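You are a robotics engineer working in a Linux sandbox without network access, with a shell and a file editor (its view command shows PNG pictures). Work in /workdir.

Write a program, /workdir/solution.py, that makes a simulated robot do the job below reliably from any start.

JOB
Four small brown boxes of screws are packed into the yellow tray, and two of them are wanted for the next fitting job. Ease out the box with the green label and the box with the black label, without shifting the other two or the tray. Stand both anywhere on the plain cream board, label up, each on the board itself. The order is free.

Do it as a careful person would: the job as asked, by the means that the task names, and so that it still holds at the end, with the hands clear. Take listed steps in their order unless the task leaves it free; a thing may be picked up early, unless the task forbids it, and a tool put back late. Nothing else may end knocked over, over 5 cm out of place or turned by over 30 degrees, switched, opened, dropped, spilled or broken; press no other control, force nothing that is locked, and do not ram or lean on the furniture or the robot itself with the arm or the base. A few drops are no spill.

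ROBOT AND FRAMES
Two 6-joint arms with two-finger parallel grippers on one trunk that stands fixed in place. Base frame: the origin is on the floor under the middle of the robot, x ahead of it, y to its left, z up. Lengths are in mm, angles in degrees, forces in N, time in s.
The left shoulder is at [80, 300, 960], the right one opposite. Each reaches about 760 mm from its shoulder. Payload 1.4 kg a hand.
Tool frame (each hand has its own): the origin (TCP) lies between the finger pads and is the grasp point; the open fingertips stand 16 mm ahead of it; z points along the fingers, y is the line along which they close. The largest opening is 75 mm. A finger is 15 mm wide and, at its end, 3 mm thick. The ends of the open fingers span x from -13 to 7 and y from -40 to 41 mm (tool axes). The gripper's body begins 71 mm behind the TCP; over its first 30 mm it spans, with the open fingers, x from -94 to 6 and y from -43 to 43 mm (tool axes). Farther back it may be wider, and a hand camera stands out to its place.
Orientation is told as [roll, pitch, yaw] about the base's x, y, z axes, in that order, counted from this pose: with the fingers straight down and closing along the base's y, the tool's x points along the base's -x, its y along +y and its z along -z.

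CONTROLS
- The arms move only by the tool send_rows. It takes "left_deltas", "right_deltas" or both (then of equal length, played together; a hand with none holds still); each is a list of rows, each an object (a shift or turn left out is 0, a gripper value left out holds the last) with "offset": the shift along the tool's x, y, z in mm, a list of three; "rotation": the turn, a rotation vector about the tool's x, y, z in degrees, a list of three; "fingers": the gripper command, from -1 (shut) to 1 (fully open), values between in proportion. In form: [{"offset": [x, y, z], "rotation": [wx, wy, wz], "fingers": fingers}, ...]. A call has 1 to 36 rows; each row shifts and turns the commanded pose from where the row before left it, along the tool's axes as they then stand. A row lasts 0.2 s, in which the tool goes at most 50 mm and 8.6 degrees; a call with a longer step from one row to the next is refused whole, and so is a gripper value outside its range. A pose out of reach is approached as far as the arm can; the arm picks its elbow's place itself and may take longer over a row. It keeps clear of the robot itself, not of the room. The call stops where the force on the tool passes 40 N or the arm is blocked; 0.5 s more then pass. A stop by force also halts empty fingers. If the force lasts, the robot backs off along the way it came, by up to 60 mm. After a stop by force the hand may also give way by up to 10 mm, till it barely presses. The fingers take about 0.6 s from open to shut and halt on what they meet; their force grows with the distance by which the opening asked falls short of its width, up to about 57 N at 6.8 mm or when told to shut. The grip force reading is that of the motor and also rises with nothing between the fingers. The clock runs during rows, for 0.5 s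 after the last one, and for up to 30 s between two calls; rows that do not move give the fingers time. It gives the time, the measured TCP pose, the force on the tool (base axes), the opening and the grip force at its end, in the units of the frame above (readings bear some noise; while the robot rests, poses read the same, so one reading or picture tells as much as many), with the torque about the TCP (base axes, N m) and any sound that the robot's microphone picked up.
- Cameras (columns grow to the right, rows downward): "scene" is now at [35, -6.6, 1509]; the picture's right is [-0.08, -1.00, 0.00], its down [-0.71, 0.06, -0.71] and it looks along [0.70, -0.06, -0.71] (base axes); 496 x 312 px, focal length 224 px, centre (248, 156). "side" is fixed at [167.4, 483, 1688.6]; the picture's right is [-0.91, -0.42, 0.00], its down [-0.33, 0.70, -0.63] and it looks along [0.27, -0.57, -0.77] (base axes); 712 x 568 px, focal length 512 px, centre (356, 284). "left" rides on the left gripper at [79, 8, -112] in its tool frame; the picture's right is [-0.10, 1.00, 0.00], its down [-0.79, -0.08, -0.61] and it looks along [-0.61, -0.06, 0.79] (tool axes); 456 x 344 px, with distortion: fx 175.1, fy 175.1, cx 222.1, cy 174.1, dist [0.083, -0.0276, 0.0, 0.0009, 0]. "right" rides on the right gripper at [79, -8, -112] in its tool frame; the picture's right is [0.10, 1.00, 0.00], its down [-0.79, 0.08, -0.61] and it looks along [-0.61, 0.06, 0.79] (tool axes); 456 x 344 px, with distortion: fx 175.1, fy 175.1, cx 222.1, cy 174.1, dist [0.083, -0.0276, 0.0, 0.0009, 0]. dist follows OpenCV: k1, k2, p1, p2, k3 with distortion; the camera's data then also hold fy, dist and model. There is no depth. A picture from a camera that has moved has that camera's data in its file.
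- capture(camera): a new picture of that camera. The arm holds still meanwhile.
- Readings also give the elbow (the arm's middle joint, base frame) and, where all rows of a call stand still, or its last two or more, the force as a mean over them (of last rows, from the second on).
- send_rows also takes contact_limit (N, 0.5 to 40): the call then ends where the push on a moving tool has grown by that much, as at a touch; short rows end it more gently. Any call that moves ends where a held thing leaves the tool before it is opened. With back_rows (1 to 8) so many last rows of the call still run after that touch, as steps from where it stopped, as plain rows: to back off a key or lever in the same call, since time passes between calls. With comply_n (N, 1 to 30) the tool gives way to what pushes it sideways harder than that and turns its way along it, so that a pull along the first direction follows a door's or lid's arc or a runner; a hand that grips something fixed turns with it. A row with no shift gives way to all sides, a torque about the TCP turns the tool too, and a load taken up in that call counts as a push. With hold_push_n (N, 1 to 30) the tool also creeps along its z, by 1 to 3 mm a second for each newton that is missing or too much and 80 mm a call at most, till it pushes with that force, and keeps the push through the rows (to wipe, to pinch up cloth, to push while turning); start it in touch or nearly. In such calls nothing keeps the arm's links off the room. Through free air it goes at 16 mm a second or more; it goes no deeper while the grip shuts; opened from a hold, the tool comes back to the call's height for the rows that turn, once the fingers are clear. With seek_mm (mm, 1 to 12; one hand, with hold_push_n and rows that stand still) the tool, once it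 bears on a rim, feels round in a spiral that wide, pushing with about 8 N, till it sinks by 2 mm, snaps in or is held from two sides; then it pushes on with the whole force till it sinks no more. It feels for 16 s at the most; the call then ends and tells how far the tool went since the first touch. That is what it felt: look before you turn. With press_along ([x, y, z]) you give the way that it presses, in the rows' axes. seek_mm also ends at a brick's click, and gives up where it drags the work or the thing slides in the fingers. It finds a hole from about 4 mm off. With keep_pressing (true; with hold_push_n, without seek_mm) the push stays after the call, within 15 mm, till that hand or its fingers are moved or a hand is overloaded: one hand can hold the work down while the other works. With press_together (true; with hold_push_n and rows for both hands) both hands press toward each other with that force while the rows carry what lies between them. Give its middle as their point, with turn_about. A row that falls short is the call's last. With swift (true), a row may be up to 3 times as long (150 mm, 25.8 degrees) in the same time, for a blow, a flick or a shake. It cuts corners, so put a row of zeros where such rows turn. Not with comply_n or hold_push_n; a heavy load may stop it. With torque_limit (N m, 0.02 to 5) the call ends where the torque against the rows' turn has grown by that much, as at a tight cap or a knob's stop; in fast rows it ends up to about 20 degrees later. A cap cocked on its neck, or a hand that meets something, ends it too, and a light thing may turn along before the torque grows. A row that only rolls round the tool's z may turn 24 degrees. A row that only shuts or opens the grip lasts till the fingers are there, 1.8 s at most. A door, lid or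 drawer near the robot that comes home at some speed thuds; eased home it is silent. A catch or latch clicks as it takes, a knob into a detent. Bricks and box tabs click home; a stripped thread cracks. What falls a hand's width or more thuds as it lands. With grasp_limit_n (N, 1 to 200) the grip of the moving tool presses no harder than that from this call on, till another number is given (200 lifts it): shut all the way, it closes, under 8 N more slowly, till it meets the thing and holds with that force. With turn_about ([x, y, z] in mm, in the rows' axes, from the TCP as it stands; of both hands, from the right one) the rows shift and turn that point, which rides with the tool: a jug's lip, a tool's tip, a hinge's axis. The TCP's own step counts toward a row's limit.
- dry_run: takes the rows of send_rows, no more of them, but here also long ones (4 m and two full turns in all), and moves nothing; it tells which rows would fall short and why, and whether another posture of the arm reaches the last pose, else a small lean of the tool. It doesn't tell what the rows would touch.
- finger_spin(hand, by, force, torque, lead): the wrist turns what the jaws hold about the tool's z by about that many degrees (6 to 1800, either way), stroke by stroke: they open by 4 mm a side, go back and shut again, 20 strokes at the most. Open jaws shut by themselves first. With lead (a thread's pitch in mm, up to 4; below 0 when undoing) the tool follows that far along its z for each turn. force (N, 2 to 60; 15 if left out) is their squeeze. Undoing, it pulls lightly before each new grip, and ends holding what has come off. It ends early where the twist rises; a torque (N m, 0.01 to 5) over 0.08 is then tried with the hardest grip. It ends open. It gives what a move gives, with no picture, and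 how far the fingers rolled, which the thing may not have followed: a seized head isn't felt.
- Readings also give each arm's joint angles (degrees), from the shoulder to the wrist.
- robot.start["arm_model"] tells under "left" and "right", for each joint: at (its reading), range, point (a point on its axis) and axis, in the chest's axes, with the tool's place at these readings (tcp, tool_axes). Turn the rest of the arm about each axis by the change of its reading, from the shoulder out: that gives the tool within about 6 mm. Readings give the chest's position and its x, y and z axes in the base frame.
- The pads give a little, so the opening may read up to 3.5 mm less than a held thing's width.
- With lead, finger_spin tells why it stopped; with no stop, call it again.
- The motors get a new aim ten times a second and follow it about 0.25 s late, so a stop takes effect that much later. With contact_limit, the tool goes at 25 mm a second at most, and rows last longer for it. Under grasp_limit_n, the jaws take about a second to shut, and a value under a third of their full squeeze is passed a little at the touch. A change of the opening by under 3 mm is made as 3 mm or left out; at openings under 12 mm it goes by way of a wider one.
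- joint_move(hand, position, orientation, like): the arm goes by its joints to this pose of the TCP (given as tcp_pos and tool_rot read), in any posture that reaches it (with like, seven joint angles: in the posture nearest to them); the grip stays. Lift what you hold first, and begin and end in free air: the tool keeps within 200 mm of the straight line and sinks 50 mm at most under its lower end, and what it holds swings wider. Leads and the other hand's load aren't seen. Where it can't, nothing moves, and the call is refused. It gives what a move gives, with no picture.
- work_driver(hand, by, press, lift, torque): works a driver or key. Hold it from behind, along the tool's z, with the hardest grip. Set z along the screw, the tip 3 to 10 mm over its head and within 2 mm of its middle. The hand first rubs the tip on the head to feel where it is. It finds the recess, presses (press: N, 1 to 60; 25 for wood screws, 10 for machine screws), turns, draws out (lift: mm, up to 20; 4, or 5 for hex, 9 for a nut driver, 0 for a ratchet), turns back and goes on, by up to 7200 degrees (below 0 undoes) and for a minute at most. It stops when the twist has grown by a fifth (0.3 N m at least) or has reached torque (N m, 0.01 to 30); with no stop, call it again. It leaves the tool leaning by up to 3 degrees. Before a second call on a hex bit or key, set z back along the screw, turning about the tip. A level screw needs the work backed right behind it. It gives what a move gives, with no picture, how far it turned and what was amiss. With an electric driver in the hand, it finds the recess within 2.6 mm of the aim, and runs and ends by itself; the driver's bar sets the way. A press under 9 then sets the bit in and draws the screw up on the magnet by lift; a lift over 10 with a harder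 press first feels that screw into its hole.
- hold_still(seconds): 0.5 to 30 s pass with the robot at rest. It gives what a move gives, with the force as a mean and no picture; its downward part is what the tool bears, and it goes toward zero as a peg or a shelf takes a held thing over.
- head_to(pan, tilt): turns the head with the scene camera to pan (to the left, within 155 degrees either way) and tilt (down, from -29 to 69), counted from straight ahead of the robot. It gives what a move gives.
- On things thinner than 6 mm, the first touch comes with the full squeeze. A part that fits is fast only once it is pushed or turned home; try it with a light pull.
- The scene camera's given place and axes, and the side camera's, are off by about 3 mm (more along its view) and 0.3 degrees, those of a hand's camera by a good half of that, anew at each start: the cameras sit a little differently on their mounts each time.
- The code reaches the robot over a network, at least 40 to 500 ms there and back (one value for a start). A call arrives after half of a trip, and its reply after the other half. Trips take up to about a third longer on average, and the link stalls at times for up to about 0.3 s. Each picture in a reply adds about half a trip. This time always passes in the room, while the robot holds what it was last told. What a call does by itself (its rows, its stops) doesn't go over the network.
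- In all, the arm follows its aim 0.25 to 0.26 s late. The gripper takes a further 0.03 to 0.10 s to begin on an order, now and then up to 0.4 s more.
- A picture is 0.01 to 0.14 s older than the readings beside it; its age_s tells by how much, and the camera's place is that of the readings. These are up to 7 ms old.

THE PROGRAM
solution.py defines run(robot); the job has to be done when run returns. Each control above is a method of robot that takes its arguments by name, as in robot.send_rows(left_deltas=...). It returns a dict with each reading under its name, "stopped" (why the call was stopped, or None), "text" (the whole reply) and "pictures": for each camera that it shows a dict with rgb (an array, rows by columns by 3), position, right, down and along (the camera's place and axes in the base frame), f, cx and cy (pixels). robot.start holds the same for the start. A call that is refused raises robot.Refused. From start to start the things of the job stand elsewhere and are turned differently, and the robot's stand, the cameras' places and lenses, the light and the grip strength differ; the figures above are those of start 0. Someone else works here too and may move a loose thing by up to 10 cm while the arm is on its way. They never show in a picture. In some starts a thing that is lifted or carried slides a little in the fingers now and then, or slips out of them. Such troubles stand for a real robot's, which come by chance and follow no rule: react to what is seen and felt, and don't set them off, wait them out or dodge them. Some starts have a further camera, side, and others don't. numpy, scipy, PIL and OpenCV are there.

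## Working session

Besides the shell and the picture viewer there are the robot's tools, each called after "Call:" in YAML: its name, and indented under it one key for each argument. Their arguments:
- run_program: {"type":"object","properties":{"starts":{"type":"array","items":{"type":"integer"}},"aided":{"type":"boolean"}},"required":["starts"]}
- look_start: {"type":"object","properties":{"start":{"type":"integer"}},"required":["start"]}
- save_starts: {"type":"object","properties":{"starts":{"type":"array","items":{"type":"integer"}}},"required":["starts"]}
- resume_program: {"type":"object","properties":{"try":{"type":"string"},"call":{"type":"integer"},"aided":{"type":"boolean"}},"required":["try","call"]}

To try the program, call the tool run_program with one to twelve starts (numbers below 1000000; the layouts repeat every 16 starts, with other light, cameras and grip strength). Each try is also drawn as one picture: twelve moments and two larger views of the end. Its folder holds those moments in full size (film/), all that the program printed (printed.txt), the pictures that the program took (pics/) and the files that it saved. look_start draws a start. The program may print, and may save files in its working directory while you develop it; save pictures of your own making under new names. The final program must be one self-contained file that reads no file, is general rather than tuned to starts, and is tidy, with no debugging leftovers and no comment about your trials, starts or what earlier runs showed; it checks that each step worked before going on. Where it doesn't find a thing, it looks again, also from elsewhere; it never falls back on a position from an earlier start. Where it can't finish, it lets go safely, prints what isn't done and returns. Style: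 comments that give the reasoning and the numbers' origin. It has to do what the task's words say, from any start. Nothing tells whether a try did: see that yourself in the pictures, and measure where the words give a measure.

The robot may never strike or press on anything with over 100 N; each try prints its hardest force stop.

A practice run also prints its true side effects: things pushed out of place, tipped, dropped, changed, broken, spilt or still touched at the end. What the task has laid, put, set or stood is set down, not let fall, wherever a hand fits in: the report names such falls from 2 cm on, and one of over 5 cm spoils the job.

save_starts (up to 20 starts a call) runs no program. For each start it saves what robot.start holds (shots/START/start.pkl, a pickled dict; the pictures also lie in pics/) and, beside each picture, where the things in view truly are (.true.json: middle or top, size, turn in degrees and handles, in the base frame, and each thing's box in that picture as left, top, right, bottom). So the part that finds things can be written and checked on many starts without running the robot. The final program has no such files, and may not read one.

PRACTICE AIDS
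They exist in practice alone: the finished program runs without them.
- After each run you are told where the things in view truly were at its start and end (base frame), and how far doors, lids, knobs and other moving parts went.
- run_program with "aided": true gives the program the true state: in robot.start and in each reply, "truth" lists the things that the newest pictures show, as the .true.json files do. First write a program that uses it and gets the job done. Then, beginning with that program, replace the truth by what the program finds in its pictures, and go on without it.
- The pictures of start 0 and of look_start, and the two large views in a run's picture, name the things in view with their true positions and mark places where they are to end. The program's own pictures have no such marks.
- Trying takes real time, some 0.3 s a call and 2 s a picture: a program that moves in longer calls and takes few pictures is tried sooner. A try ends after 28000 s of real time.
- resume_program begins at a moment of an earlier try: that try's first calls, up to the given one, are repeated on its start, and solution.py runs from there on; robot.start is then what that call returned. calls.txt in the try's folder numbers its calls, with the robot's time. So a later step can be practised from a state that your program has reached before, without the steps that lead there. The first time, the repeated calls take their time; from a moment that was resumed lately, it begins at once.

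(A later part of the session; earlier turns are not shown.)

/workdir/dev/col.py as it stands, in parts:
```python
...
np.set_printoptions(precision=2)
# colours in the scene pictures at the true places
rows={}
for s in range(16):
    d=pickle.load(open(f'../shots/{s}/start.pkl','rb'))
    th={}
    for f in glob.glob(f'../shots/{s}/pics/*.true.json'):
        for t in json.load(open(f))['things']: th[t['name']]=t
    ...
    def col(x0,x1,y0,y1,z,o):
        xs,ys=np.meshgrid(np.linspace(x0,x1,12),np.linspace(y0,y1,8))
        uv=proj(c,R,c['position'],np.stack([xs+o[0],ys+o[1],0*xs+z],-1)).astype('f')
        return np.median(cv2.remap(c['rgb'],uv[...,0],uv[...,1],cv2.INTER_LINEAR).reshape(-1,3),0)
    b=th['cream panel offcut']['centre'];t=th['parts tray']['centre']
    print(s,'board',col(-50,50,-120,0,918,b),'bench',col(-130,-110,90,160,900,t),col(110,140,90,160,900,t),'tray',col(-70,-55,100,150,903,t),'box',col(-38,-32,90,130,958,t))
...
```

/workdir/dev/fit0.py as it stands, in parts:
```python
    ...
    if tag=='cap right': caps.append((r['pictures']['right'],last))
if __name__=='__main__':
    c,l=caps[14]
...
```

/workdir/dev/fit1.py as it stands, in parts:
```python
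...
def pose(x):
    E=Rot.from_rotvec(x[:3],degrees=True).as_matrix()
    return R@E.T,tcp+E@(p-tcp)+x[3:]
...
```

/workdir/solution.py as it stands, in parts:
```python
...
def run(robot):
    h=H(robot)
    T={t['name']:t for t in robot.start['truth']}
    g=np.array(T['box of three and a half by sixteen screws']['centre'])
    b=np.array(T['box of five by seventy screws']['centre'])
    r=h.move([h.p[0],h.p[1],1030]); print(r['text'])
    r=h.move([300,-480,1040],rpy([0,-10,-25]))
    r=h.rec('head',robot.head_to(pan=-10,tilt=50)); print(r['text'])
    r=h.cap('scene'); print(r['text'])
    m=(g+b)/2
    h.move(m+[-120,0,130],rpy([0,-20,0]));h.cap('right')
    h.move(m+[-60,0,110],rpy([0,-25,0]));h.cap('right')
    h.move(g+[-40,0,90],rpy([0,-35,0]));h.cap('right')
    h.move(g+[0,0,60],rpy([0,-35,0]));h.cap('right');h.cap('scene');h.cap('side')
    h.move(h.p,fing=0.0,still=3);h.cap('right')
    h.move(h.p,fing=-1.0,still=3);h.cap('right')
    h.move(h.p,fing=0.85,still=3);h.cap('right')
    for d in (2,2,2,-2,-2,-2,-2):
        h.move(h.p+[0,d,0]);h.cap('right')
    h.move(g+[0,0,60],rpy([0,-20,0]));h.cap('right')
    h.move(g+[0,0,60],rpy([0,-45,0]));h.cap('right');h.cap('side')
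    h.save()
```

```bash
cd /workdir/dev; cat > vision.py <<'E'
import copy
import itertools

import cv2
import numpy as np
from scipy.ndimage import gaussian_filter1d
from scipy.spatial.transform import Rotation

# ---------------------------------------------------------------------------
# The things of the job (mm; colours as sRGB under the workshop's light)
# ---------------------------------------------------------------------------
WANTED = ("green", "black")
BOX = np.array([85.0, 60.0, 55.0])       # length, width, height
BOARD = np.array([170.0, 340.0, 18.0])
TRAY = np.array([200.0, 340.0, 35.0])
TRAY_WALL = 3.0                          # thickness of the tray's floor and walls
LABEL = (27.5, 17.0)                     # half sides of the label, centred on the lid
STRIPE = (1.7, 9.8)                      # its yellow stripe, across from the middle
LABEL_RGB = {"green": (35, 112, 55), "black": (34, 32, 28),
             "purple": (88, 56, 108), "blue": (38, 76, 132)}
CARD_RGB, STRIPE_RGB, PRINT_RGB = (146, 108, 68), (190, 168, 58), (215, 208, 195)
BOARD_RGB, BENCH_RGB, TRAY_RGB = (200, 180, 146), (126, 100, 68), (135, 100, 24)

UP = np.array([0.0, 0.0, 1.0])


def turn(rotvec):
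    """Rotation matrix of a rotation vector in degrees."""
    return Rotation.from_rotvec(rotvec, degrees=True).as_matrix()


def rotvec(matrix):
    return Rotation.from_matrix(matrix).as_rotvec(degrees=True)


def wrap(angle, period=360.0):
    return (angle + period / 2) % period - period / 2


class Pose:
    """A place and three axes (the columns of R) in the base frame."""

    def __init__(self, p, R):
        self.p, self.R = np.array(p, float), np.array(R, float)

    def __matmul__(self, other):
        return Pose(self.out(other.p), self.R @ other.R)

    def inverse(self):
        return Pose(-self.R.T @ self.p, self.R.T)

    def out(self, local):
        return np.asarray(local) @ self.R.T + self.p

    def into(self, points):
        return (np.asarray(points) - self.p) @ self.R

    def shifted(self, by):
        return Pose(self.p + by, self.R)

    def nudged(self, step):
        """Shifted by step[:3] and turned about its own origin by step[3:] (base axes)."""
        return Pose(self.p + step[:3], turn(step[3:]) @ self.R)

    @property
    def yaw(self):
        """Heading of the y axis, which is level for a box and for the jaws alike."""
        return np.degrees(np.arctan2(-self.R[0, 1], self.R[1, 1]))


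def level(p, yaw):
    return Pose(p, turn(UP * yaw))


class Thing:
    """A block of known size, with the straight edges that a picture shows of it."""

    def __init__(self, name, size, pose):
        self.name, self.half, self.pose = name, size / 2, pose
        # The cartons' edges are rounded, and show half a millimetre inside the block.
        half = self.half - (0.5 if name in LABEL_RGB else 0.0)
        corners = np.array(list(itertools.product((-1, 1), repeat=3))) * half
        edges = [(a, b) for a, b in itertools.combinations(corners, 2) if (a != b).sum() == 1]
        self.solids = [(np.zeros(3), half)]
        if name in LABEL_RGB:
            (u, v), z = LABEL, self.half[2]
            edges += [((-u, y, z), (u, y, z)) for y in (-v, v) + STRIPE]
            edges += [((x, -v, z), (x, v, z)) for x in (-u, u)]
        elif name == "tray":
            self.solids = []
            for axis, sign in itertools.product((0, 1), (-1, 1)):
                middle, wall = np.zeros(3), half.copy()
                middle[axis], wall[axis] = sign * (half[axis] - TRAY_WALL / 2), TRAY_WALL / 2
                self.solids.append((middle, wall))
        # Each edge is cut in pieces of about 14 mm, the corners left out.
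        self.pieces = []
        for a, b in np.array(edges):
            count = int(np.clip(np.linalg.norm(b - a) / 14, 1, 10))
            cuts = a + np.linspace(0.06, 0.94, count + 1)[:, None] * (b - a)
            self.pieces += list(zip(cuts[:-1], cuts[1:]))
        self.pieces = np.array(self.pieces)

    @property
    def top(self):
        return self.pose.p[2] + self.half[2]

    @property
    def foot(self):
        return self.pose.p[2] - self.half[2]

    def at(self, pose):
        other = copy.copy(self)
        other.pose = pose
        return other

    def outline(self):
        """The four corners as seen from above."""
        signs = np.array([(1, 1, 0), (-1, 1, 0), (-1, -1, 0), (1, -1, 0)])
        return self.pose.out(signs * self.half)

    def inset(self, points):
        """How far each point lies inside the outline (below 0: outside)."""
        return (self.half[:2] - np.abs(self.pose.into(points)[..., :2])).min(-1)

    def hides(self, eye, points):
        """Whether this thing stands between the eye and each point (slab test)."""
        start = self.pose.into(eye)
        ray = self.pose.into(points) - start
        ray[np.abs(ray) < 1e-9] = 1e-9
        hidden = np.zeros(len(points), bool)
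        for middle, half in self.solids:
            # 0.6 mm smaller, so that an edge is not hidden by its own faces.
            a, b = (middle - half + 0.6 - start) / ray, (middle + half - 0.6 - start) / ray
            enter, leave = np.minimum(a, b).max(1), np.maximum(a, b).min(1)
            hidden |= (enter < leave) & (enter < 1) & (leave > 0)
        return hidden


def clearance(one, other):
    """The gap between two things as seen from above (below 0: they overlap)."""
    gaps = []
    for a, b in ((one, other), (other, one)):
        corners = a.pose.into(b.outline())[:, :2]
        gaps += [*(corners.min(0) - a.half[:2]), *(-corners.max(0) - a.half[:2])]
    return max(gaps)


# ---------------------------------------------------------------------------
# Seeing
# ---------------------------------------------------------------------------
class View:
    """One picture with its camera."""

    def __init__(self, picture):
        self.rgb = np.asarray(picture["rgb"], np.float32)
        self.camera = Pose(picture["position"],
                           np.transpose([picture[k] for k in ("right", "down", "along")]))
        self.focal = np.array([picture["f"], picture.get("fy", picture["f"])])
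        self.centre = np.array([picture["cx"], picture["cy"]]) - 0.5  # to array indices
        self.dist = picture.get("dist", np.zeros(5))
        self.free = np.ones(self.rgb.shape[:2], np.float32)  # 0 where the hand is in the way

    def pixels(self, points, camera=None):
        local = (camera or self.camera).into(points)
        depth = np.maximum(local[..., 2], 1e-3)
        # Far outside the picture the lens formula would fold back into it.
        x, y = (np.clip(local[..., i] / depth, -1.8, 1.8) for i in (0, 1))
        k1, k2, p1, p2, k3 = self.dist
        r2 = x * x + y * y
        near = np.minimum(r2, 3.0)
        radial = 1 + near * (k1 + near * (k2 + near * k3))
        bent = np.stack([x * radial + 2 * p1 * x * y + p2 * (r2 + 2 * x * x),
                         y * radial + 2 * p2 * x * y + p1 * (r2 + 2 * y * y)], -1)
        return np.where(local[..., 2:] > 1, bent * self.focal + self.centre, -1e3)

    def read(self, image, pixels):
        flat = pixels.reshape(len(pixels), -1, 2).astype(np.float32)
        values = cv2.remap(image, flat, None, cv2.INTER_LINEAR, borderValue=0)
        return values.reshape(pixels.shape[:-1] + image.shape[2:])


def tone(rgb):
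    """On a log scale, brightness and colour cast are mere offsets, which matching ignores."""
    return np.log(np.asarray(rgb, np.float32) + 20)


def paint(half, cell, patches):
    """A pattern as seen from above (rows along x), from patches of (x0, x1, y0, y1, rgb)."""
    shape = [2 * int(h / cell) + 1 for h in half]
    x, y = np.meshgrid(*[(np.arange(5 * n) - (5 * n - 1) / 2) * cell / 5 for n in shape],
                       indexing="ij")
    image = np.zeros(x.shape + (3,), np.float32)
    for x0, x1, y0, y1, rgb in patches:
        image[(x >= x0) & (x <= x1) & (y >= y0) & (y <= y1)] = rgb
    return tone(cv2.resize(image, shape[::-1], interpolation=cv2.INTER_AREA))


def lid_pattern(colour, cell):
    (u, v), ink = LABEL, np.array(LABEL_RGB[colour])
    lettered = 0.6 * ink + 0.4 * np.array(PRINT_RGB)
    return paint((37, 26), cell, [(-99, 99, -99, 99, CARD_RGB), (-u, u, -v, v, ink),
                                  (-u, u, *STRIPE, STRIPE_RGB), (-24, 24, -13, -2, lettered),
                                  (-24, 5, 11, 16, lettered)])


def slab_pattern(size, rgb, cell, hole=None):
    """A plain rectangle with 25 mm of bench all round it."""
    x, y = size[:2] / 2
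    patches = [(-999, 999, -999, 999, BENCH_RGB), (-x, x, -y, y, rgb)]
    if hole is not None:
        patches.append((-hole[0], hole[0], -hole[1], hole[1], CARD_RGB))
    return paint((x + 25, y + 25), cell, patches)


def search(view, patterns, cell, middle, radius, yaws):
    """Slide patterns over the level plane through `middle`, at each of the yaws.

    Gives {name: (correlation, pose)} of each pattern's best match.
    """
    reach = radius + max(max(p.shape[:2]) for p in patterns.values()) * cell / 2
    steps = np.arange(-int(reach / cell), int(reach / cell) + 1) * cell
    grid = np.stack([*np.meshgrid(steps, steps, indexing="ij"), np.zeros((len(steps),) * 2)], -1)
    # Blur away what is finer than a cell.
    cell_px = cell * view.focal[0] / np.linalg.norm(middle - view.camera.p)
    image = tone(cv2.GaussianBlur(view.rgb, (0, 0), max(0.3, 0.3 * cell_px)))
    best = {name: (-1.0, None) for name in patterns}
    for yaw in yaws:
        frame = level(middle, yaw)
        pixels = view.pixels(frame.out(grid))
        flat, seen = view.read(image, pixels), view.read(view.free, pixels) > 0.99
        if not seen.any():
            break
        flat[~seen] = flat[seen].mean(0)
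        for name, pattern in patterns.items():
            rows, columns = pattern.shape[:2]
            score = cv2.matchTemplate(flat, pattern, cv2.TM_CCOEFF_NORMED)
            share = cv2.blur(seen.astype(np.float32), (columns, rows))
            score[share[rows // 2:-(rows // 2), columns // 2:-(columns // 2)] < 0.7] = -1
            i, j = np.unravel_index(score.argmax(), score.shape)
            if score[i, j] > best[name][0]:
                place = frame.out(grid[i + rows // 2, j + columns // 2])
                best[name] = (float(score[i, j]), level(place, yaw))
    return best


def edge_marks(view, camera, things, span):
    """Look across each visible piece of edge, `span` pixels either way, for the real edge.

    Gives, for each thing: the pieces' middles in its own frame, the pixels where
    the edge was found, the directions across it, and a weight (0: none found).
    """
    image = np.sqrt(view.rgb)  # evens out the contrast of bright and shaded edges
    across = np.arange(-span - 1.5, span + 1.6, 0.5)
    marks = []
    for thing in things:
        a, b = thing.pieces[:, :1], thing.pieces[:, 1:]
        local = a + np.linspace(0.1, 0.9, 5)[:, None] * (b - a)
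        points = thing.pose.out(local)
        pixels = view.pixels(points, camera)
        along = pixels[:, -1] - pixels[:, 0]
        length = np.linalg.norm(along, axis=1) + 1e-9
        normal = along[:, ::-1] * (1, -1) / length[:, None]
        probes = pixels[:, :, None] + across[:, None] * normal[:, None, None]
        good = (length > 1.5) & (view.read(view.free, probes).min((1, 2)) > 0.99)
        for other in things:
            good &= ~other.hides(camera.p, points.reshape(-1, 3)).reshape(-1, 5).any(1)
        profile = view.read(image, probes).mean(1)
        slope = np.linalg.norm(gaussian_filter1d(profile, 1.2, axis=1, order=1), axis=2) * 2
        peak = (slope >= np.roll(slope, 1, 1)) & (slope > np.roll(slope, -1, 1))
        # A clear edge near the expected place beats a stronger one farther off.
        merit = peak * (np.abs(across) <= span) * np.minimum(slope, 1.0)
        merit = merit * np.exp(-0.5 * (across / (0.6 * span)) ** 2)
        row, at = np.arange(len(merit)), np.clip(merit.argmax(1), 1, len(across) - 2)
        before, top, after = slope[row, at - 1], slope[row, at], slope[row, at + 1]
        bend = np.minimum(before - 2 * top + after, -1e-6)
        offset = across[at] + 0.5 * np.clip(0.5 * (before - after) / bend, -1, 1)
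        # The grain alone makes slopes of up to about 0.15.
        weight = np.clip((top - 0.15) / 0.5, 0, 1) * (merit.max(1) > 0)
        found = pixels[:, 2] + offset[:, None] * normal
        marks.append((local[good, 2], found[good], normal[good], weight[good]))
    return marks


def fit(view, carrier, carrier_slack, things, slacks, spans):
    """Adjust the camera's carrier and the things till their edges lie on the picture's.

    A slack is the expected error of a pose, as six numbers (mm along and degrees about
    the base axes); 0 holds that number fixed. Gives the carrier's pose, the things, and
    for each thing the share of its visible edge pieces that matched and their count.
    """
    mount = carrier.inverse() @ view.camera
    slack = np.array([carrier_slack, *slacks], float)
    loose = np.argwhere(slack > 0)
    steps = np.zeros_like(slack)

    def placed():
        return (carrier.nudged(steps[0]) @ mount,
                [t.at(t.pose.nudged(step)) for t, step in zip(things, steps[1:])])

    def misses(marks):
        camera, moved = placed()
        return [((view.pixels(t.pose.out(local), camera) - found) * normal).sum(1)
                for t, (local, found, normal, _) in zip(moved, marks)]

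    for span in spans:
        marks = edge_marks(view, *placed(), span)
        trust = np.concatenate([m[3] for m in marks])
        miss = np.concatenate(misses(marks))
        jacobian = np.zeros((len(miss), len(loose)))
        for column, (i, j) in enumerate(loose):
            steps[i, j] += 0.01
            jacobian[:, column] = (np.concatenate(misses(marks)) - miss) / 0.01
            steps[i, j] -= 0.01
        prior, change = 1 / slack[slack > 0] ** 2, np.zeros(len(loose))
        scale = 0.25 * span
        for _ in range(6):  # reweighting lets wrongly matched pieces drop out
            weight = trust / (scale ** 2 + (miss + jacobian @ change) ** 2)
            change = -np.linalg.solve((jacobian.T * weight) @ jacobian + np.diag(prior),
                                      jacobian.T @ (weight * miss) + prior * steps[slack > 0])
        steps[slack > 0] += change
    marks = edge_marks(view, *placed(), 3)
    hits = [(np.abs(miss) < 1.0) & (m[3] > 0.1) for miss, m in zip(misses(marks), marks)]
    return carrier.nudged(steps[0]), placed()[1], [(h.mean() if len(h) else 0.0, len(h)) for h in hits]
E
cat > vt.py <<'E'
from vision import *
import pickle,json,glob,time
np.set_printoptions(precision=1,suppress=True,linewidth=170)
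NAMES={'box of three and a half by sixteen screws':'green','box of five by seventy screws':'black','box of four by forty screws':'purple','box of four by thirty screws':'blue','cream panel offcut':'board','parts tray':'tray'}
def truth_things(lst):
    o={}
    for t in lst:
        n=NAMES.get(t['name'])
        if n:
            size=BOARD if n=='board' else TRAY if n=='tray' else BOX
            p=np.array(t['centre']);p[2]=np.mean(t['foot_top_z'])
            o[n]=Thing(n,size,level(p,wrap(t['yaw']-90,180) if n=='tray' else wrap(t['yaw'],180) if n=='board' else wrap(t['yaw']-180)))
    return o
def shot(s):
    d=pickle.load(open(f'../shots/{s}/start.pkl','rb'));l=[]
    for f in glob.glob(f'../shots/{s}/pics/*.true.json'): l+=json.load(open(f))['things']
    return d,truth_things(l)
def draw(view,camera,things,sc=3):
    im=cv2.resize(view.rgb,None,fx=sc,fy=sc,interpolation=cv2.INTER_CUBIC).clip(0,255).astype('uint8')
    im[cv2.resize(view.free,None,fx=sc,fy=sc)<.5,2]=120
    for t,(local,found,normal,w) in zip(things,edge_marks(view,camera,things,3)):
        if not len(local): continue
        px=view.pixels(t.pose.out(local),camera)
        for p,f,n,ww in zip(px,found,normal,w):
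            ok=ww>.1 and np.linalg.norm(p-f)<1
            d=n[::-1]*(1,-1)*2
            cv2.line(im,tuple((((p-d)+.5)*sc*16-8).astype(int)),tuple((((p+d)+.5)*sc*16-8).astype(int)),(0,255,255) if ok else (255,0,0),1,cv2.LINE_AA,4)
    return im
if __name__=='__main__':
  for s in range(16):
    d,T=shot(s);v=View(d['pictures']['scene']);t0=time.time()
    r=search(v,{'board':slab_pattern(BOARD,BOARD_RGB,8),'tray':slab_pattern(TRAY,TRAY_RGB,8,(42,140))},8,np.array([520,0,920.]),450,range(-90,90,6))
    print(s,[(n,round(sc,2),(p.p-T[n].pose.p)[:2],round(wrap(p.yaw-T[n].pose.yaw,180),1)) for n,(sc,p) in r.items()],round(time.time()-t0,2))
    t0=time.time()
    r2=search(v,{c:lid_pattern(c,3) for c in LABEL_RGB},3,np.r_[r['tray'][1].p[:2],958],200,range(-180,180,10))
    print('   ',[(n,round(sc,2),(p.p-T[n].pose.p)[:2],round(wrap(p.yaw-T[n].pose.yaw))) for n,(sc,p) in r2.items()],round(time.time()-t0,2))
E
python3 vt.py | sed 's/np.float64//g;s/array//g'
```

```text
0 [('board', 0.89, ([-7., -2.]), (-3.0)), ('tray', 0.31, ([6., 4.]), (0.0))] 0.28
    [('green', 0.64, ([-6.,  3.]), 0), ('black', 0.66, ([-6.,  5.]), 0), ('purple', 0.67, ([-6.,  4.]), 0), ('blue', 0.6, ([ -6., 226.]), 0)] 0.49
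1 [('board', 0.86, ([-6.4, -5.8]), (-3.0)), ('tray', 0.44, ([  8., -12.]), (0.0))] 0.25
    [('green', 0.68, ([-4., -4.]), 0), ('black', 0.63, ([-4., 70.]), 0), ('purple', 0.68, ([  -4., -225.]), 0), ('blue', 0.68, ([-4., -3.]), 0)] 0.51
2 [('board', 0.76, ([ -3., -15.]), (0.0)), ('tray', 0.45, ([ 16., -14.]), (0.0))] 0.28
    [('green', 0.59, ([   1., -153.]), 0), ('black', 0.66, ([ 1., -4.]), 0), ('purple', 0.64, ([   1., -227.]), 0), ('blue', 0.63, ([ 1., -5.]), 0)] 0.52
3 [('board', 0.91, ([-9.,  2.]), (0.0)), ('tray', 0.29, ([ 156., -108.]), (0.0))] 0.29
    [('green', 0.6, ([-9.,  2.]), 0), ('black', 0.62, ([-9., 76.]), 0), ('purple', 0.39, ([-9.1,  2. ]), -10), ('blue', 0.38, ([ -9., 150.]), 0)] 0.55
4 [('board', 0.92, ([13.,  5.]), (-1.0)), ('tray', 0.3, ([27.7,  6.7]), (-6.0))] 0.28
    [('green', 0.59, ([ 9.7, -0.3]), 0), ('black', 0.61, ([6.7, 1.7]), 0), ('purple', 0.63, ([9.7, 0.7]), 0), ('blue', 0.58, ([  9.7, 222.7]), 0)] 0.56
5 [('board', 0.68, ([ 10.6, -30.8]), (-3.0)), ('tray', 0.36, ([30., -8.]), (0.0))] 0.29
    [('green', 0.67, ([   9., -153.]), 0), ('black', 0.64, ([ 9., -4.]), 0), ('purple', 0.75, ([   9., -227.]), 0), ('blue', 0.76, ([ 9., -5.]), 0)] 0.59
6 [('board', 0.89, ([-3., -5.]), (0.0)), ('tray', 0.39, ([  8., -14.]), (0.0))] 0.3
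    [('green', 0.67, ([-1., -3.]), 0), ('black', 0.7, ([-1., -4.]), 0), ('purple', 0.62, ([-1., -2.]), 0), ('blue', 0.63, ([-1., -5.]), 0)] 0.57
7 [('board', 0.92, ([-2. , -4.3]), (1.0)), ('tray', 0.33, ([22., -6.]), (0.0))] 0.28
    [('green', 0.7, ([-2., -4.]), 0), ('black', 0.66, ([-2., -5.]), 0), ('purple', 0.69, ([-2., -3.]), 0), ('blue', 0.62, ([ -2., 219.]), 0)] 0.51
8 [('board', 0.88, ([4.2, 6.2]), (0.0)), ('tray', 0.29, ([-338.,  380.]), (0.0))] 0.29
    [('green', 0.24, ([-241.9,  454.4]), -170), ('black', 0.35, ([-296.,  471.]), 0), ('purple', 0.26, ([-248.,  422.]), -90), ('blue', 0.21, ([-524.,  692.]), 90)] 0.53
9 [('board', 0.91, ([ 2.8, -2.6]), (-1.0)), ('tray', 0.42, ([ 16., -12.]), (0.0))] 0.28
    [('green', 0.68, ([ 1., -1.]), 0), ('black', 0.64, ([ 1., 73.]), 0), ('purple', 0.64, ([1., 0.]), 0), ('blue', 0.62, ([1., 0.]), 0)] 0.57
10 [('board', 0.7, ([  1.7, -16.9]), (-6.0)), ('tray', 0.38, ([14., -8.]), (0.0))] 0.29
    [('green', 0.64, ([-4., -3.]), 0), ('black', 0.65, ([-1., -1.]), 0), ('purple', 0.65, ([-4., -2.]), 0), ('blue', 0.63, ([-4., -2.]), 0)] 0.55
11 [('board', 0.92, ([ 3., -4.]), (-1.0)), ('tray', 0.32, ([14.,  4.]), (0.0))] 0.29
    [('green', 0.68, ([-1., -3.]), 0), ('black', 0.65, ([-4., -1.]), 0), ('purple', 0.69, ([-1., -2.]), 0), ('blue', 0.62, ([ -1., 220.]), 0)] 0.57
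12 [('board', 0.76, ([ 6.5, -3.2]), (-2.0)), ('tray', 0.32, ([22.,  4.]), (0.0))] 0.28
    [('green', 0.6, ([4., 0.]), 0), ('black', 0.63, ([  4., 149.]), 0), ('purple', 0.62, ([4., 1.]), 0), ('blue', 0.54, ([  4., 223.]), 0)] 0.53
13 [('board', 0.88, ([-3., -5.]), (1.0)), ('tray', 0.32, ([14.,  4.]), (0.0))] 0.28
    [('green', 0.63, ([-4.,  0.]), 0), ('black', 0.67, ([-4.,  2.]), 0), ('purple', 0.67, ([-4.,  1.]), 0), ('blue', 0.6, ([ -4., 223.]), 0)] 0.53
14 [('board', 0.68, ([  8.7, -15.7]), (-10.0)), ('tray', 0.37, ([14., -8.]), (0.0))] 0.31
    [('green', 0.71, ([-1.,  0.]), 0), ('black', 0.7, ([-1.,  2.]), 0), ('purple', 0.69, ([  -1., -221.]), 0), ('blue', 0.71, ([-1.,  1.]), 0)] 0.51
15 [('board', 0.9, ([ 1., -3.]), (0.0)), ('tray', 0.32, ([26.9, -1.3]), (-6.0))] 0.28
    [('green', 0.65, ([ 2.9, -5.3]), 0), ('black', 0.64, ([ 2.9, 68.7]), 0), ('purple', 0.6, ([ 2.9, -4.3]), 0), ('blue', 0.53, ([  2.9, 217.7]), 0)] 0.55
```

```bash
cd /workdir/dev; python3 - <<'E'
s=open('vision.py').read()
a=s.index('def tone(rgb):');b=s.index('def edge_marks')
s=s[:a]+'''def tone(rgb, brightness):
    """Brightness (so weighted) and two colour differences, on a log scale.

    There exposure and colour cast are mere offsets, which a correlation ignores.
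    """
    r, g, b = np.moveaxis(np.log(rgb + 20), -1, 0)
    return np.stack([brightness * (r + g + b) / 3, r - g, 0.7 * (g - b)], -1).astype(np.float32)


def paint(half, cell, patches):
    """A pattern as seen from above (rows along x), from patches of (x0, x1, y0, y1, rgb)."""
    shape = [2 * int(h / cell) + 1 for h in half]
    x, y = np.meshgrid(*[(np.arange(5 * n) - (5 * n - 1) / 2) * cell / 5 for n in shape],
                       indexing="ij")
    image = np.zeros(x.shape + (3,), np.float32)
    for x0, x1, y0, y1, rgb in patches:
        image[(x >= x0) & (x <= x1) & (y >= y0) & (y <= y1)] = rgb
    image = cv2.GaussianBlur(image, (0, 0), 2.5)  # half a cell, as soft as the pictures
    return cv2.resize(image, shape[::-1], interpolation=cv2.INTER_AREA)


def lid_pattern(colour, cell):
    (u, v), ink = LABEL, np.array(LABEL_RGB[colour])
    lettered = 0.6 * ink + 0.4 * np.array(PRINT_RGB)
    return paint((37, 26), cell, [(-99, 99, -99, 99, CARD_RGB), (-u, u, -v, v, ink),
                                  (-u, u, *STRIPE, STRIPE_RGB), (-24, 24, -13, -2, lettered),
                                  (-24, 5, 11, 16, lettered)])


def slab_pattern(size, rgb, cell, hole=None):
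    """A plain rectangle with 25 mm of bench all round it."""
    x, y = size[:2] / 2
    patches = [(-999, 999, -999, 999, BENCH_RGB), (-x, x, -y, y, rgb)]
    if hole is not None:
        patches.append((-hole[0], hole[0], -hole[1], hole[1], CARD_RGB))
    return paint((x + 25, y + 25), cell, patches)


def search(view, patterns, brightness, cell, middle, radius, yaws):
    """Slide patterns over the level plane through `middle`, at each of the yaws.

    Gives the matches as (correlation, name, pose), the best first, and of several
    at one place only the best.
    """
    patterns = {name: tone(pattern, brightness) for name, pattern in patterns.items()}
    rows, columns = next(iter(patterns.values())).shape[:2]
    count = int(radius / cell) + max(rows, columns) // 2
    steps = np.arange(-count, count + 1) * cell
    grid = np.stack([*np.meshgrid(steps, steps, indexing="ij"), np.zeros((len(steps),) * 2)], -1)
    # Blur away what is finer than a cell.
    cell_px = cell * view.focal[0] / np.linalg.norm(middle - view.camera.p)
    image = tone(cv2.GaussianBlur(view.rgb, (0, 0), max(0.3, 0.3 * cell_px)), brightness)
    inner = np.s_[rows // 2:-(rows // 2), columns // 2:-(columns // 2)]
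    matches = []
    for yaw in yaws:
        points = level(middle, yaw).out(grid)
        pixels = view.pixels(points)
        flat, seen = view.read(image, pixels), view.read(view.free, pixels) > 0.99
        if not seen.any():
            return []
        flat[~seen] = flat[seen].mean(0)
        enough = cv2.blur(seen.astype(np.float32), (columns, rows))[inner] > 0.75
        for name, pattern in patterns.items():
            score = cv2.matchTemplate(flat, pattern, cv2.TM_CCOEFF_NORMED) * enough
            peaks = (score > 0.4) & (score == cv2.dilate(score, np.ones((9, 9), np.uint8)))
            matches += [(float(s), name, level(p, yaw))
                        for s, p in zip(score[peaks], points[inner][peaks])]
    kept = []
    for match in sorted(matches, key=lambda m: -m[0]):
        if all(np.linalg.norm(match[2].p - k[2].p) > min(rows, columns) * cell for k in kept):
            kept.append(match)
    return kept


'''+s[b:]
open('vision.py','w').write(s)
s=open('vt.py').read()
s=s[:s.index("if __name__")]
open('vt.py','w').write(s)
E
cat > t1.py <<'E'
from vt import *
for s in range(16):
    d,T=shot(s);v=View(d['pictures']['scene']);t0=time.time()
    r=search(v,{'board':slab_pattern(BOARD,BOARD_RGB,8)},1,8,np.array([520,0,918.]),450,range(-90,90,6))[:2]
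    r+=search(v,{'tray':slab_pattern(TRAY,TRAY_RGB,8,(42,140))},0,8,np.array([520,0,925.]),450,range(-90,90,6))[:2]
    f=lambda r:' | '.join(f"{n} {sc:.2f} {(p.p-T[n].pose.p)[:2].round()} {wrap(p.yaw-T[n].pose.yaw,180):.0f}" for sc,n,p in r)
    print(s,f(r),round(time.time()-t0,2))
    t0=time.time()
    for w in (0.3,0.6):
      r2=search(v,{c:lid_pattern(c,3) for c in LABEL_RGB},w,3,np.r_[T['tray'].pose.p[:2],958],200,range(-180,180,10))
      print('   ',w,f(r2[:6]),round(time.time()-t0,2))
E
python3 t1.py
```

```text
0 board 0.90 [ 1. -2.] -3 | board 0.54 [ -56. -625.] 69 | tray 0.47 [ 0. 12.] 6 0.37
    0.3 purple 0.84 [-6.  3.] 0 | green 0.83 [-6.  5.] 0 | black 0.58 [-6.  4.] 0 | green 0.42 [ 94. 190.] -60 | black 0.41 [-36. 199.] 0 0.53
    0.6 green 0.82 [-6.  5.] 0 | purple 0.78 [-6.  3.] 0 | black 0.61 [-6.  4.] 0 1.06
1 board 0.87 [ 2. -7.] -3 | board 0.43 [ 562. -349.] 15 | tray 0.53 [ 0. -4.] 0 0.4
    0.3 green 0.83 [-6. -4.] 0 | blue 0.83 [-6. -3.] 0 | purple 0.81 [-6. -3.] 0 | black 0.62 [-6. -5.] 0 | green 0.43 [ 94. 184.] -60 | blue 0.41 [111.  75.] -90 0.41
    0.6 green 0.82 [-6. -4.] 0 | blue 0.80 [-6. -3.] 0 | purple 0.77 [-6. -3.] 0 | black 0.63 [-6. -5.] 0 0.82
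2 board 0.78 [  5. -15.] 0 | board 0.49 [  -7. -635.] 78 | tray 0.55 [ 0. -6.] 0 0.27
    0.3 green 0.81 [ 0. -4.] 0 | blue 0.76 [ 0. -6.] 0 | purple 0.74 [ 0. -3.] 0 | black 0.55 [ 0. -5.] 0 | green 0.43 [102. 182.] -60 | blue 0.42 [120. 123.] -90 0.42
    0.6 green 0.79 [ 0. -4.] 0 | blue 0.73 [ 0. -6.] 0 | purple 0.69 [ 0. -3.] 0 | black 0.61 [ 0. -5.] 0 | green 0.40 [102. 182.] -60 0.82
3 board 0.89 [-1.  2.] 0 | board 0.50 [-117.  464.] -48 | tray 0.41 [148.  -4.] 0 0.27
    0.3 green 0.81 [-9.  2.] 0 | purple 0.75 [-9.  0.] 0 | blue 0.63 [-9.  3.] 0 | black 0.45 [-9.  2.] -10 | blue 0.42 [198. 159.] 0 | black 0.42 [-48. 196.] 0 0.42
    0.6 green 0.79 [-9.  2.] 0 | purple 0.69 [-9.  0.] 0 | blue 0.49 [-6.  3.] 0 | black 0.49 [-9.  1.] 0 0.83
4 board 0.93 [13.  5.] -1 | board 0.56 [ -71. -619.] 59 | tray 0.44 [22.  4.] 0 0.28
    0.3 green 0.85 [9. 2.] 0 | purple 0.82 [9. 0.] 0 | black 0.63 [6. 1.] 0 | green 0.42 [107. 191.] -60 0.42
    0.6 green 0.81 [9. 2.] 0 | purple 0.76 [9. 0.] 0 | black 0.63 [6. 1.] 0 0.85
5 board 0.69 [ 19. -24.] -3 | board 0.60 [ 582. -351.] 21 | tray 0.48 [22. -8.] 0 0.28
    0.3 blue 0.91 [ 9. -6.] 0 | green 0.88 [ 9. -4.] 0 | purple 0.88 [ 9. -3.] 0 | black 0.73 [ 9. -5.] 0 | blue 0.42 [198. 147.] 0 | green 0.42 [107. 180.] -60 0.42
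    0.6 blue 0.88 [ 9. -6.] 0 | green 0.85 [ 9. -4.] 0 | purple 0.83 [ 9. -3.] 0 | black 0.72 [ 9. -5.] 0 0.82
6 board 0.87 [-3. -5.] 0 | board 0.49 [ -54. -635.] 84 | tray 0.51 [ 0. -6.] 0 0.27
    0.3 blue 0.89 [-3. -3.] 0 | purple 0.87 [-3. -3.] 0 | green 0.87 [-3. -4.] 0 | black 0.68 [-3. -2.] 0 | green 0.43 [ 98. 183.] -60 | purple 0.42 [-84.   6.] -90 0.45
    0.6 blue 0.84 [-3. -3.] 0 | green 0.83 [-3. -4.] 0 | purple 0.79 [-3. -3.] 0 | black 0.60 [-3. -2.] 0 0.86
7 board 0.90 [-2. -4.] 1 | board 0.55 [ -69. -677.] 67 | tray 0.50 [6. 2.] 0 0.27
    0.3 green 0.84 [-3. -4.] 0 | purple 0.80 [-3. -3.] 0 | black 0.71 [-3. -5.] 0 | blue 0.61 [-3. -3.] 0 | green 0.42 [ 96. 181.] -60 0.42
    0.6 green 0.83 [-3. -4.] 0 | purple 0.78 [-3. -3.] 0 | black 0.71 [-3. -5.] 0 | blue 0.49 [ 0. -3.] 0 0.88
8 board 0.90 [4. 6.] 0 | board 0.56 [-44. 423.] -72 | tray 0.44 [ 8. 13.] 6 0.27
    0.3 green 0.81 [0. 2.] 0 | purple 0.80 [0. 0.] 0 | black 0.57 [0. 1.] 0 | black 0.43 [-36. 196.] 0 | green 0.43 [101. 191.] -60 0.41
    0.6 green 0.80 [0. 2.] 0 | purple 0.76 [0. 0.] 0 | black 0.56 [0. 1.] 0 0.82
9 board 0.91 [ 3. -3.] -1 | board 0.46 [ 585. -336.] -1 | tray 0.56 [ 8. -4.] 0 0.29
    0.3 green 0.82 [ 0. -1.] 0 | purple 0.79 [0. 0.] 0 | blue 0.79 [0. 0.] 0 | black 0.57 [ 0. -2.] 0 | blue 0.42 [119.  74.] -80 | green 0.41 [102. 188.] -60 0.4
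    0.6 green 0.81 [ 0. -1.] 0 | blue 0.76 [0. 0.] 0 | purple 0.74 [0. 0.] 0 | black 0.59 [ 0. -2.] 0 0.8
10 board 0.71 [ 10. -18.] -6 | board 0.53 [ -41. -704.] 72 | tray 0.58 [-2. -8.] 0 0.28
    0.3 green 0.81 [-3. -1.] 0 | purple 0.78 [-3. -3.] 0 | blue 0.78 [-3.  0.] 0 | black 0.66 [-3. -2.] 0 | green 0.41 [ 95. 177.] -60 0.42
    0.6 green 0.80 [-3. -1.] 0 | blue 0.76 [-3.  0.] 0 | purple 0.75 [-3. -3.] 0 | black 0.69 [-3. -2.] 0 0.82
11 board 0.93 [ 3. -4.] -1 | board 0.56 [-70. 414.] -73 | tray 0.46 [6. 4.] 0 0.33
    0.3 green 0.84 [-3. -1.] 0 | purple 0.82 [ 0. -3.] 0 | black 0.64 [-3. -2.] 0 | green 0.41 [ 97. 185.] -60 0.52
    0.6 green 0.83 [-3. -1.] 0 | purple 0.77 [ 0. -3.] 0 | black 0.68 [-3. -2.] 0 1.05
12 board 0.77 [ 6. -3.] -2 | board 0.58 [ 28. 414.] -62 | tray 0.43 [22.  4.] 0 0.34
    0.3 green 0.82 [6. 2.] 0 | purple 0.77 [6. 3.] 0 | black 0.51 [6. 1.] 0 | green 0.45 [101. 191.] -60 0.54
    0.6 green 0.80 [6. 2.] 0 | purple 0.72 [6. 3.] 0 | black 0.57 [6. 1.] 0 | green 0.41 [101. 191.] -60 1.09
13 board 0.88 [-3. -5.] 1 | board 0.58 [-32. 397.] -65 | tray 0.44 [6. 4.] 0 0.38
    0.3 green 0.86 [-6.  2.] 0 | purple 0.83 [-3.  0.] 0 | black 0.66 [-6.  1.] 0 | green 0.43 [ 91. 189.] -60 | black 0.41 [-39. 196.] 0 | blue 0.40 [186. 162.] 0 0.56
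    0.6 green 0.83 [-6.  2.] 0 | purple 0.76 [-3.  0.] 0 | black 0.66 [-6.  1.] 0 1.13
14 board 0.69 [  9. -16.] -10 | board 0.59 [ -36. -739.] 68 | tray 0.53 [6. 0.] 0 0.41
    0.3 blue 0.85 [-3.  0.] 0 | purple 0.84 [-3.  0.] 0 | green 0.83 [-3. -1.] 0 | black 0.61 [-3.  1.] 0 | green 0.42 [ 92. 182.] -60 | blue 0.41 [192. 153.] 0 0.55
    0.6 blue 0.81 [-3.  0.] 0 | green 0.80 [-3.  2.] 0 | purple 0.78 [-3.  0.] 0 | black 0.64 [-3.  1.] 0 1.11
15 board 0.88 [ 9. -3.] 0 | board 0.57 [-35. 412.] -66 | tray 0.45 [14.  4.] 0 0.38
    0.3 green 0.82 [ 3. -4.] 0 | purple 0.81 [ 3. -6.] 0 | black 0.52 [ 3. -5.] 0 | green 0.44 [101. 184.] -60 | blue 0.41 [189. 153.] 0 0.56
    0.6 green 0.79 [ 3. -4.] 0 | purple 0.73 [ 3. -6.] 0 | black 0.57 [ 3. -5.] 0 1.13
```

```bash
cd /workdir/dev; cat > t2.py <<'E'
from vt import *
rowsI=[]
for s in (1,2,5,6,9,10):
    d,T=shot(s);v=View(d['pictures']['scene'])
    xs,ys=np.meshgrid(np.arange(-150,150,1.),np.arange(-220,220,1.),indexing='ij')
    P=np.stack([xs,ys,0*xs],-1)+np.r_[T['tray'].pose.p[:2],958]
    rowsI.append(v.read(v.rgb,v.pixels(P))[::-1,::-1])
im=np.vstack([np.hstack(rowsI[:3]),np.hstack(rowsI[3:])])
pats=np.hstack([cv2.resize(lid_pattern(c,3),None,fx=3,fy=3)[::-1,::-1] for c in LABEL_RGB]);im[:pats.shape[0],:pats.shape[1]]=pats
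cv2.imwrite('../pics/m0.png',cv2.resize(im,None,fx=1.4,fy=1.4)[...,::-1])
E
python3 t2.py
```

```text
[ WARN:0@0.348] global loadsave.cpp:1063 imwrite_ Unsupported depth image for selected encoder is fallbacked to CV_8U.
```

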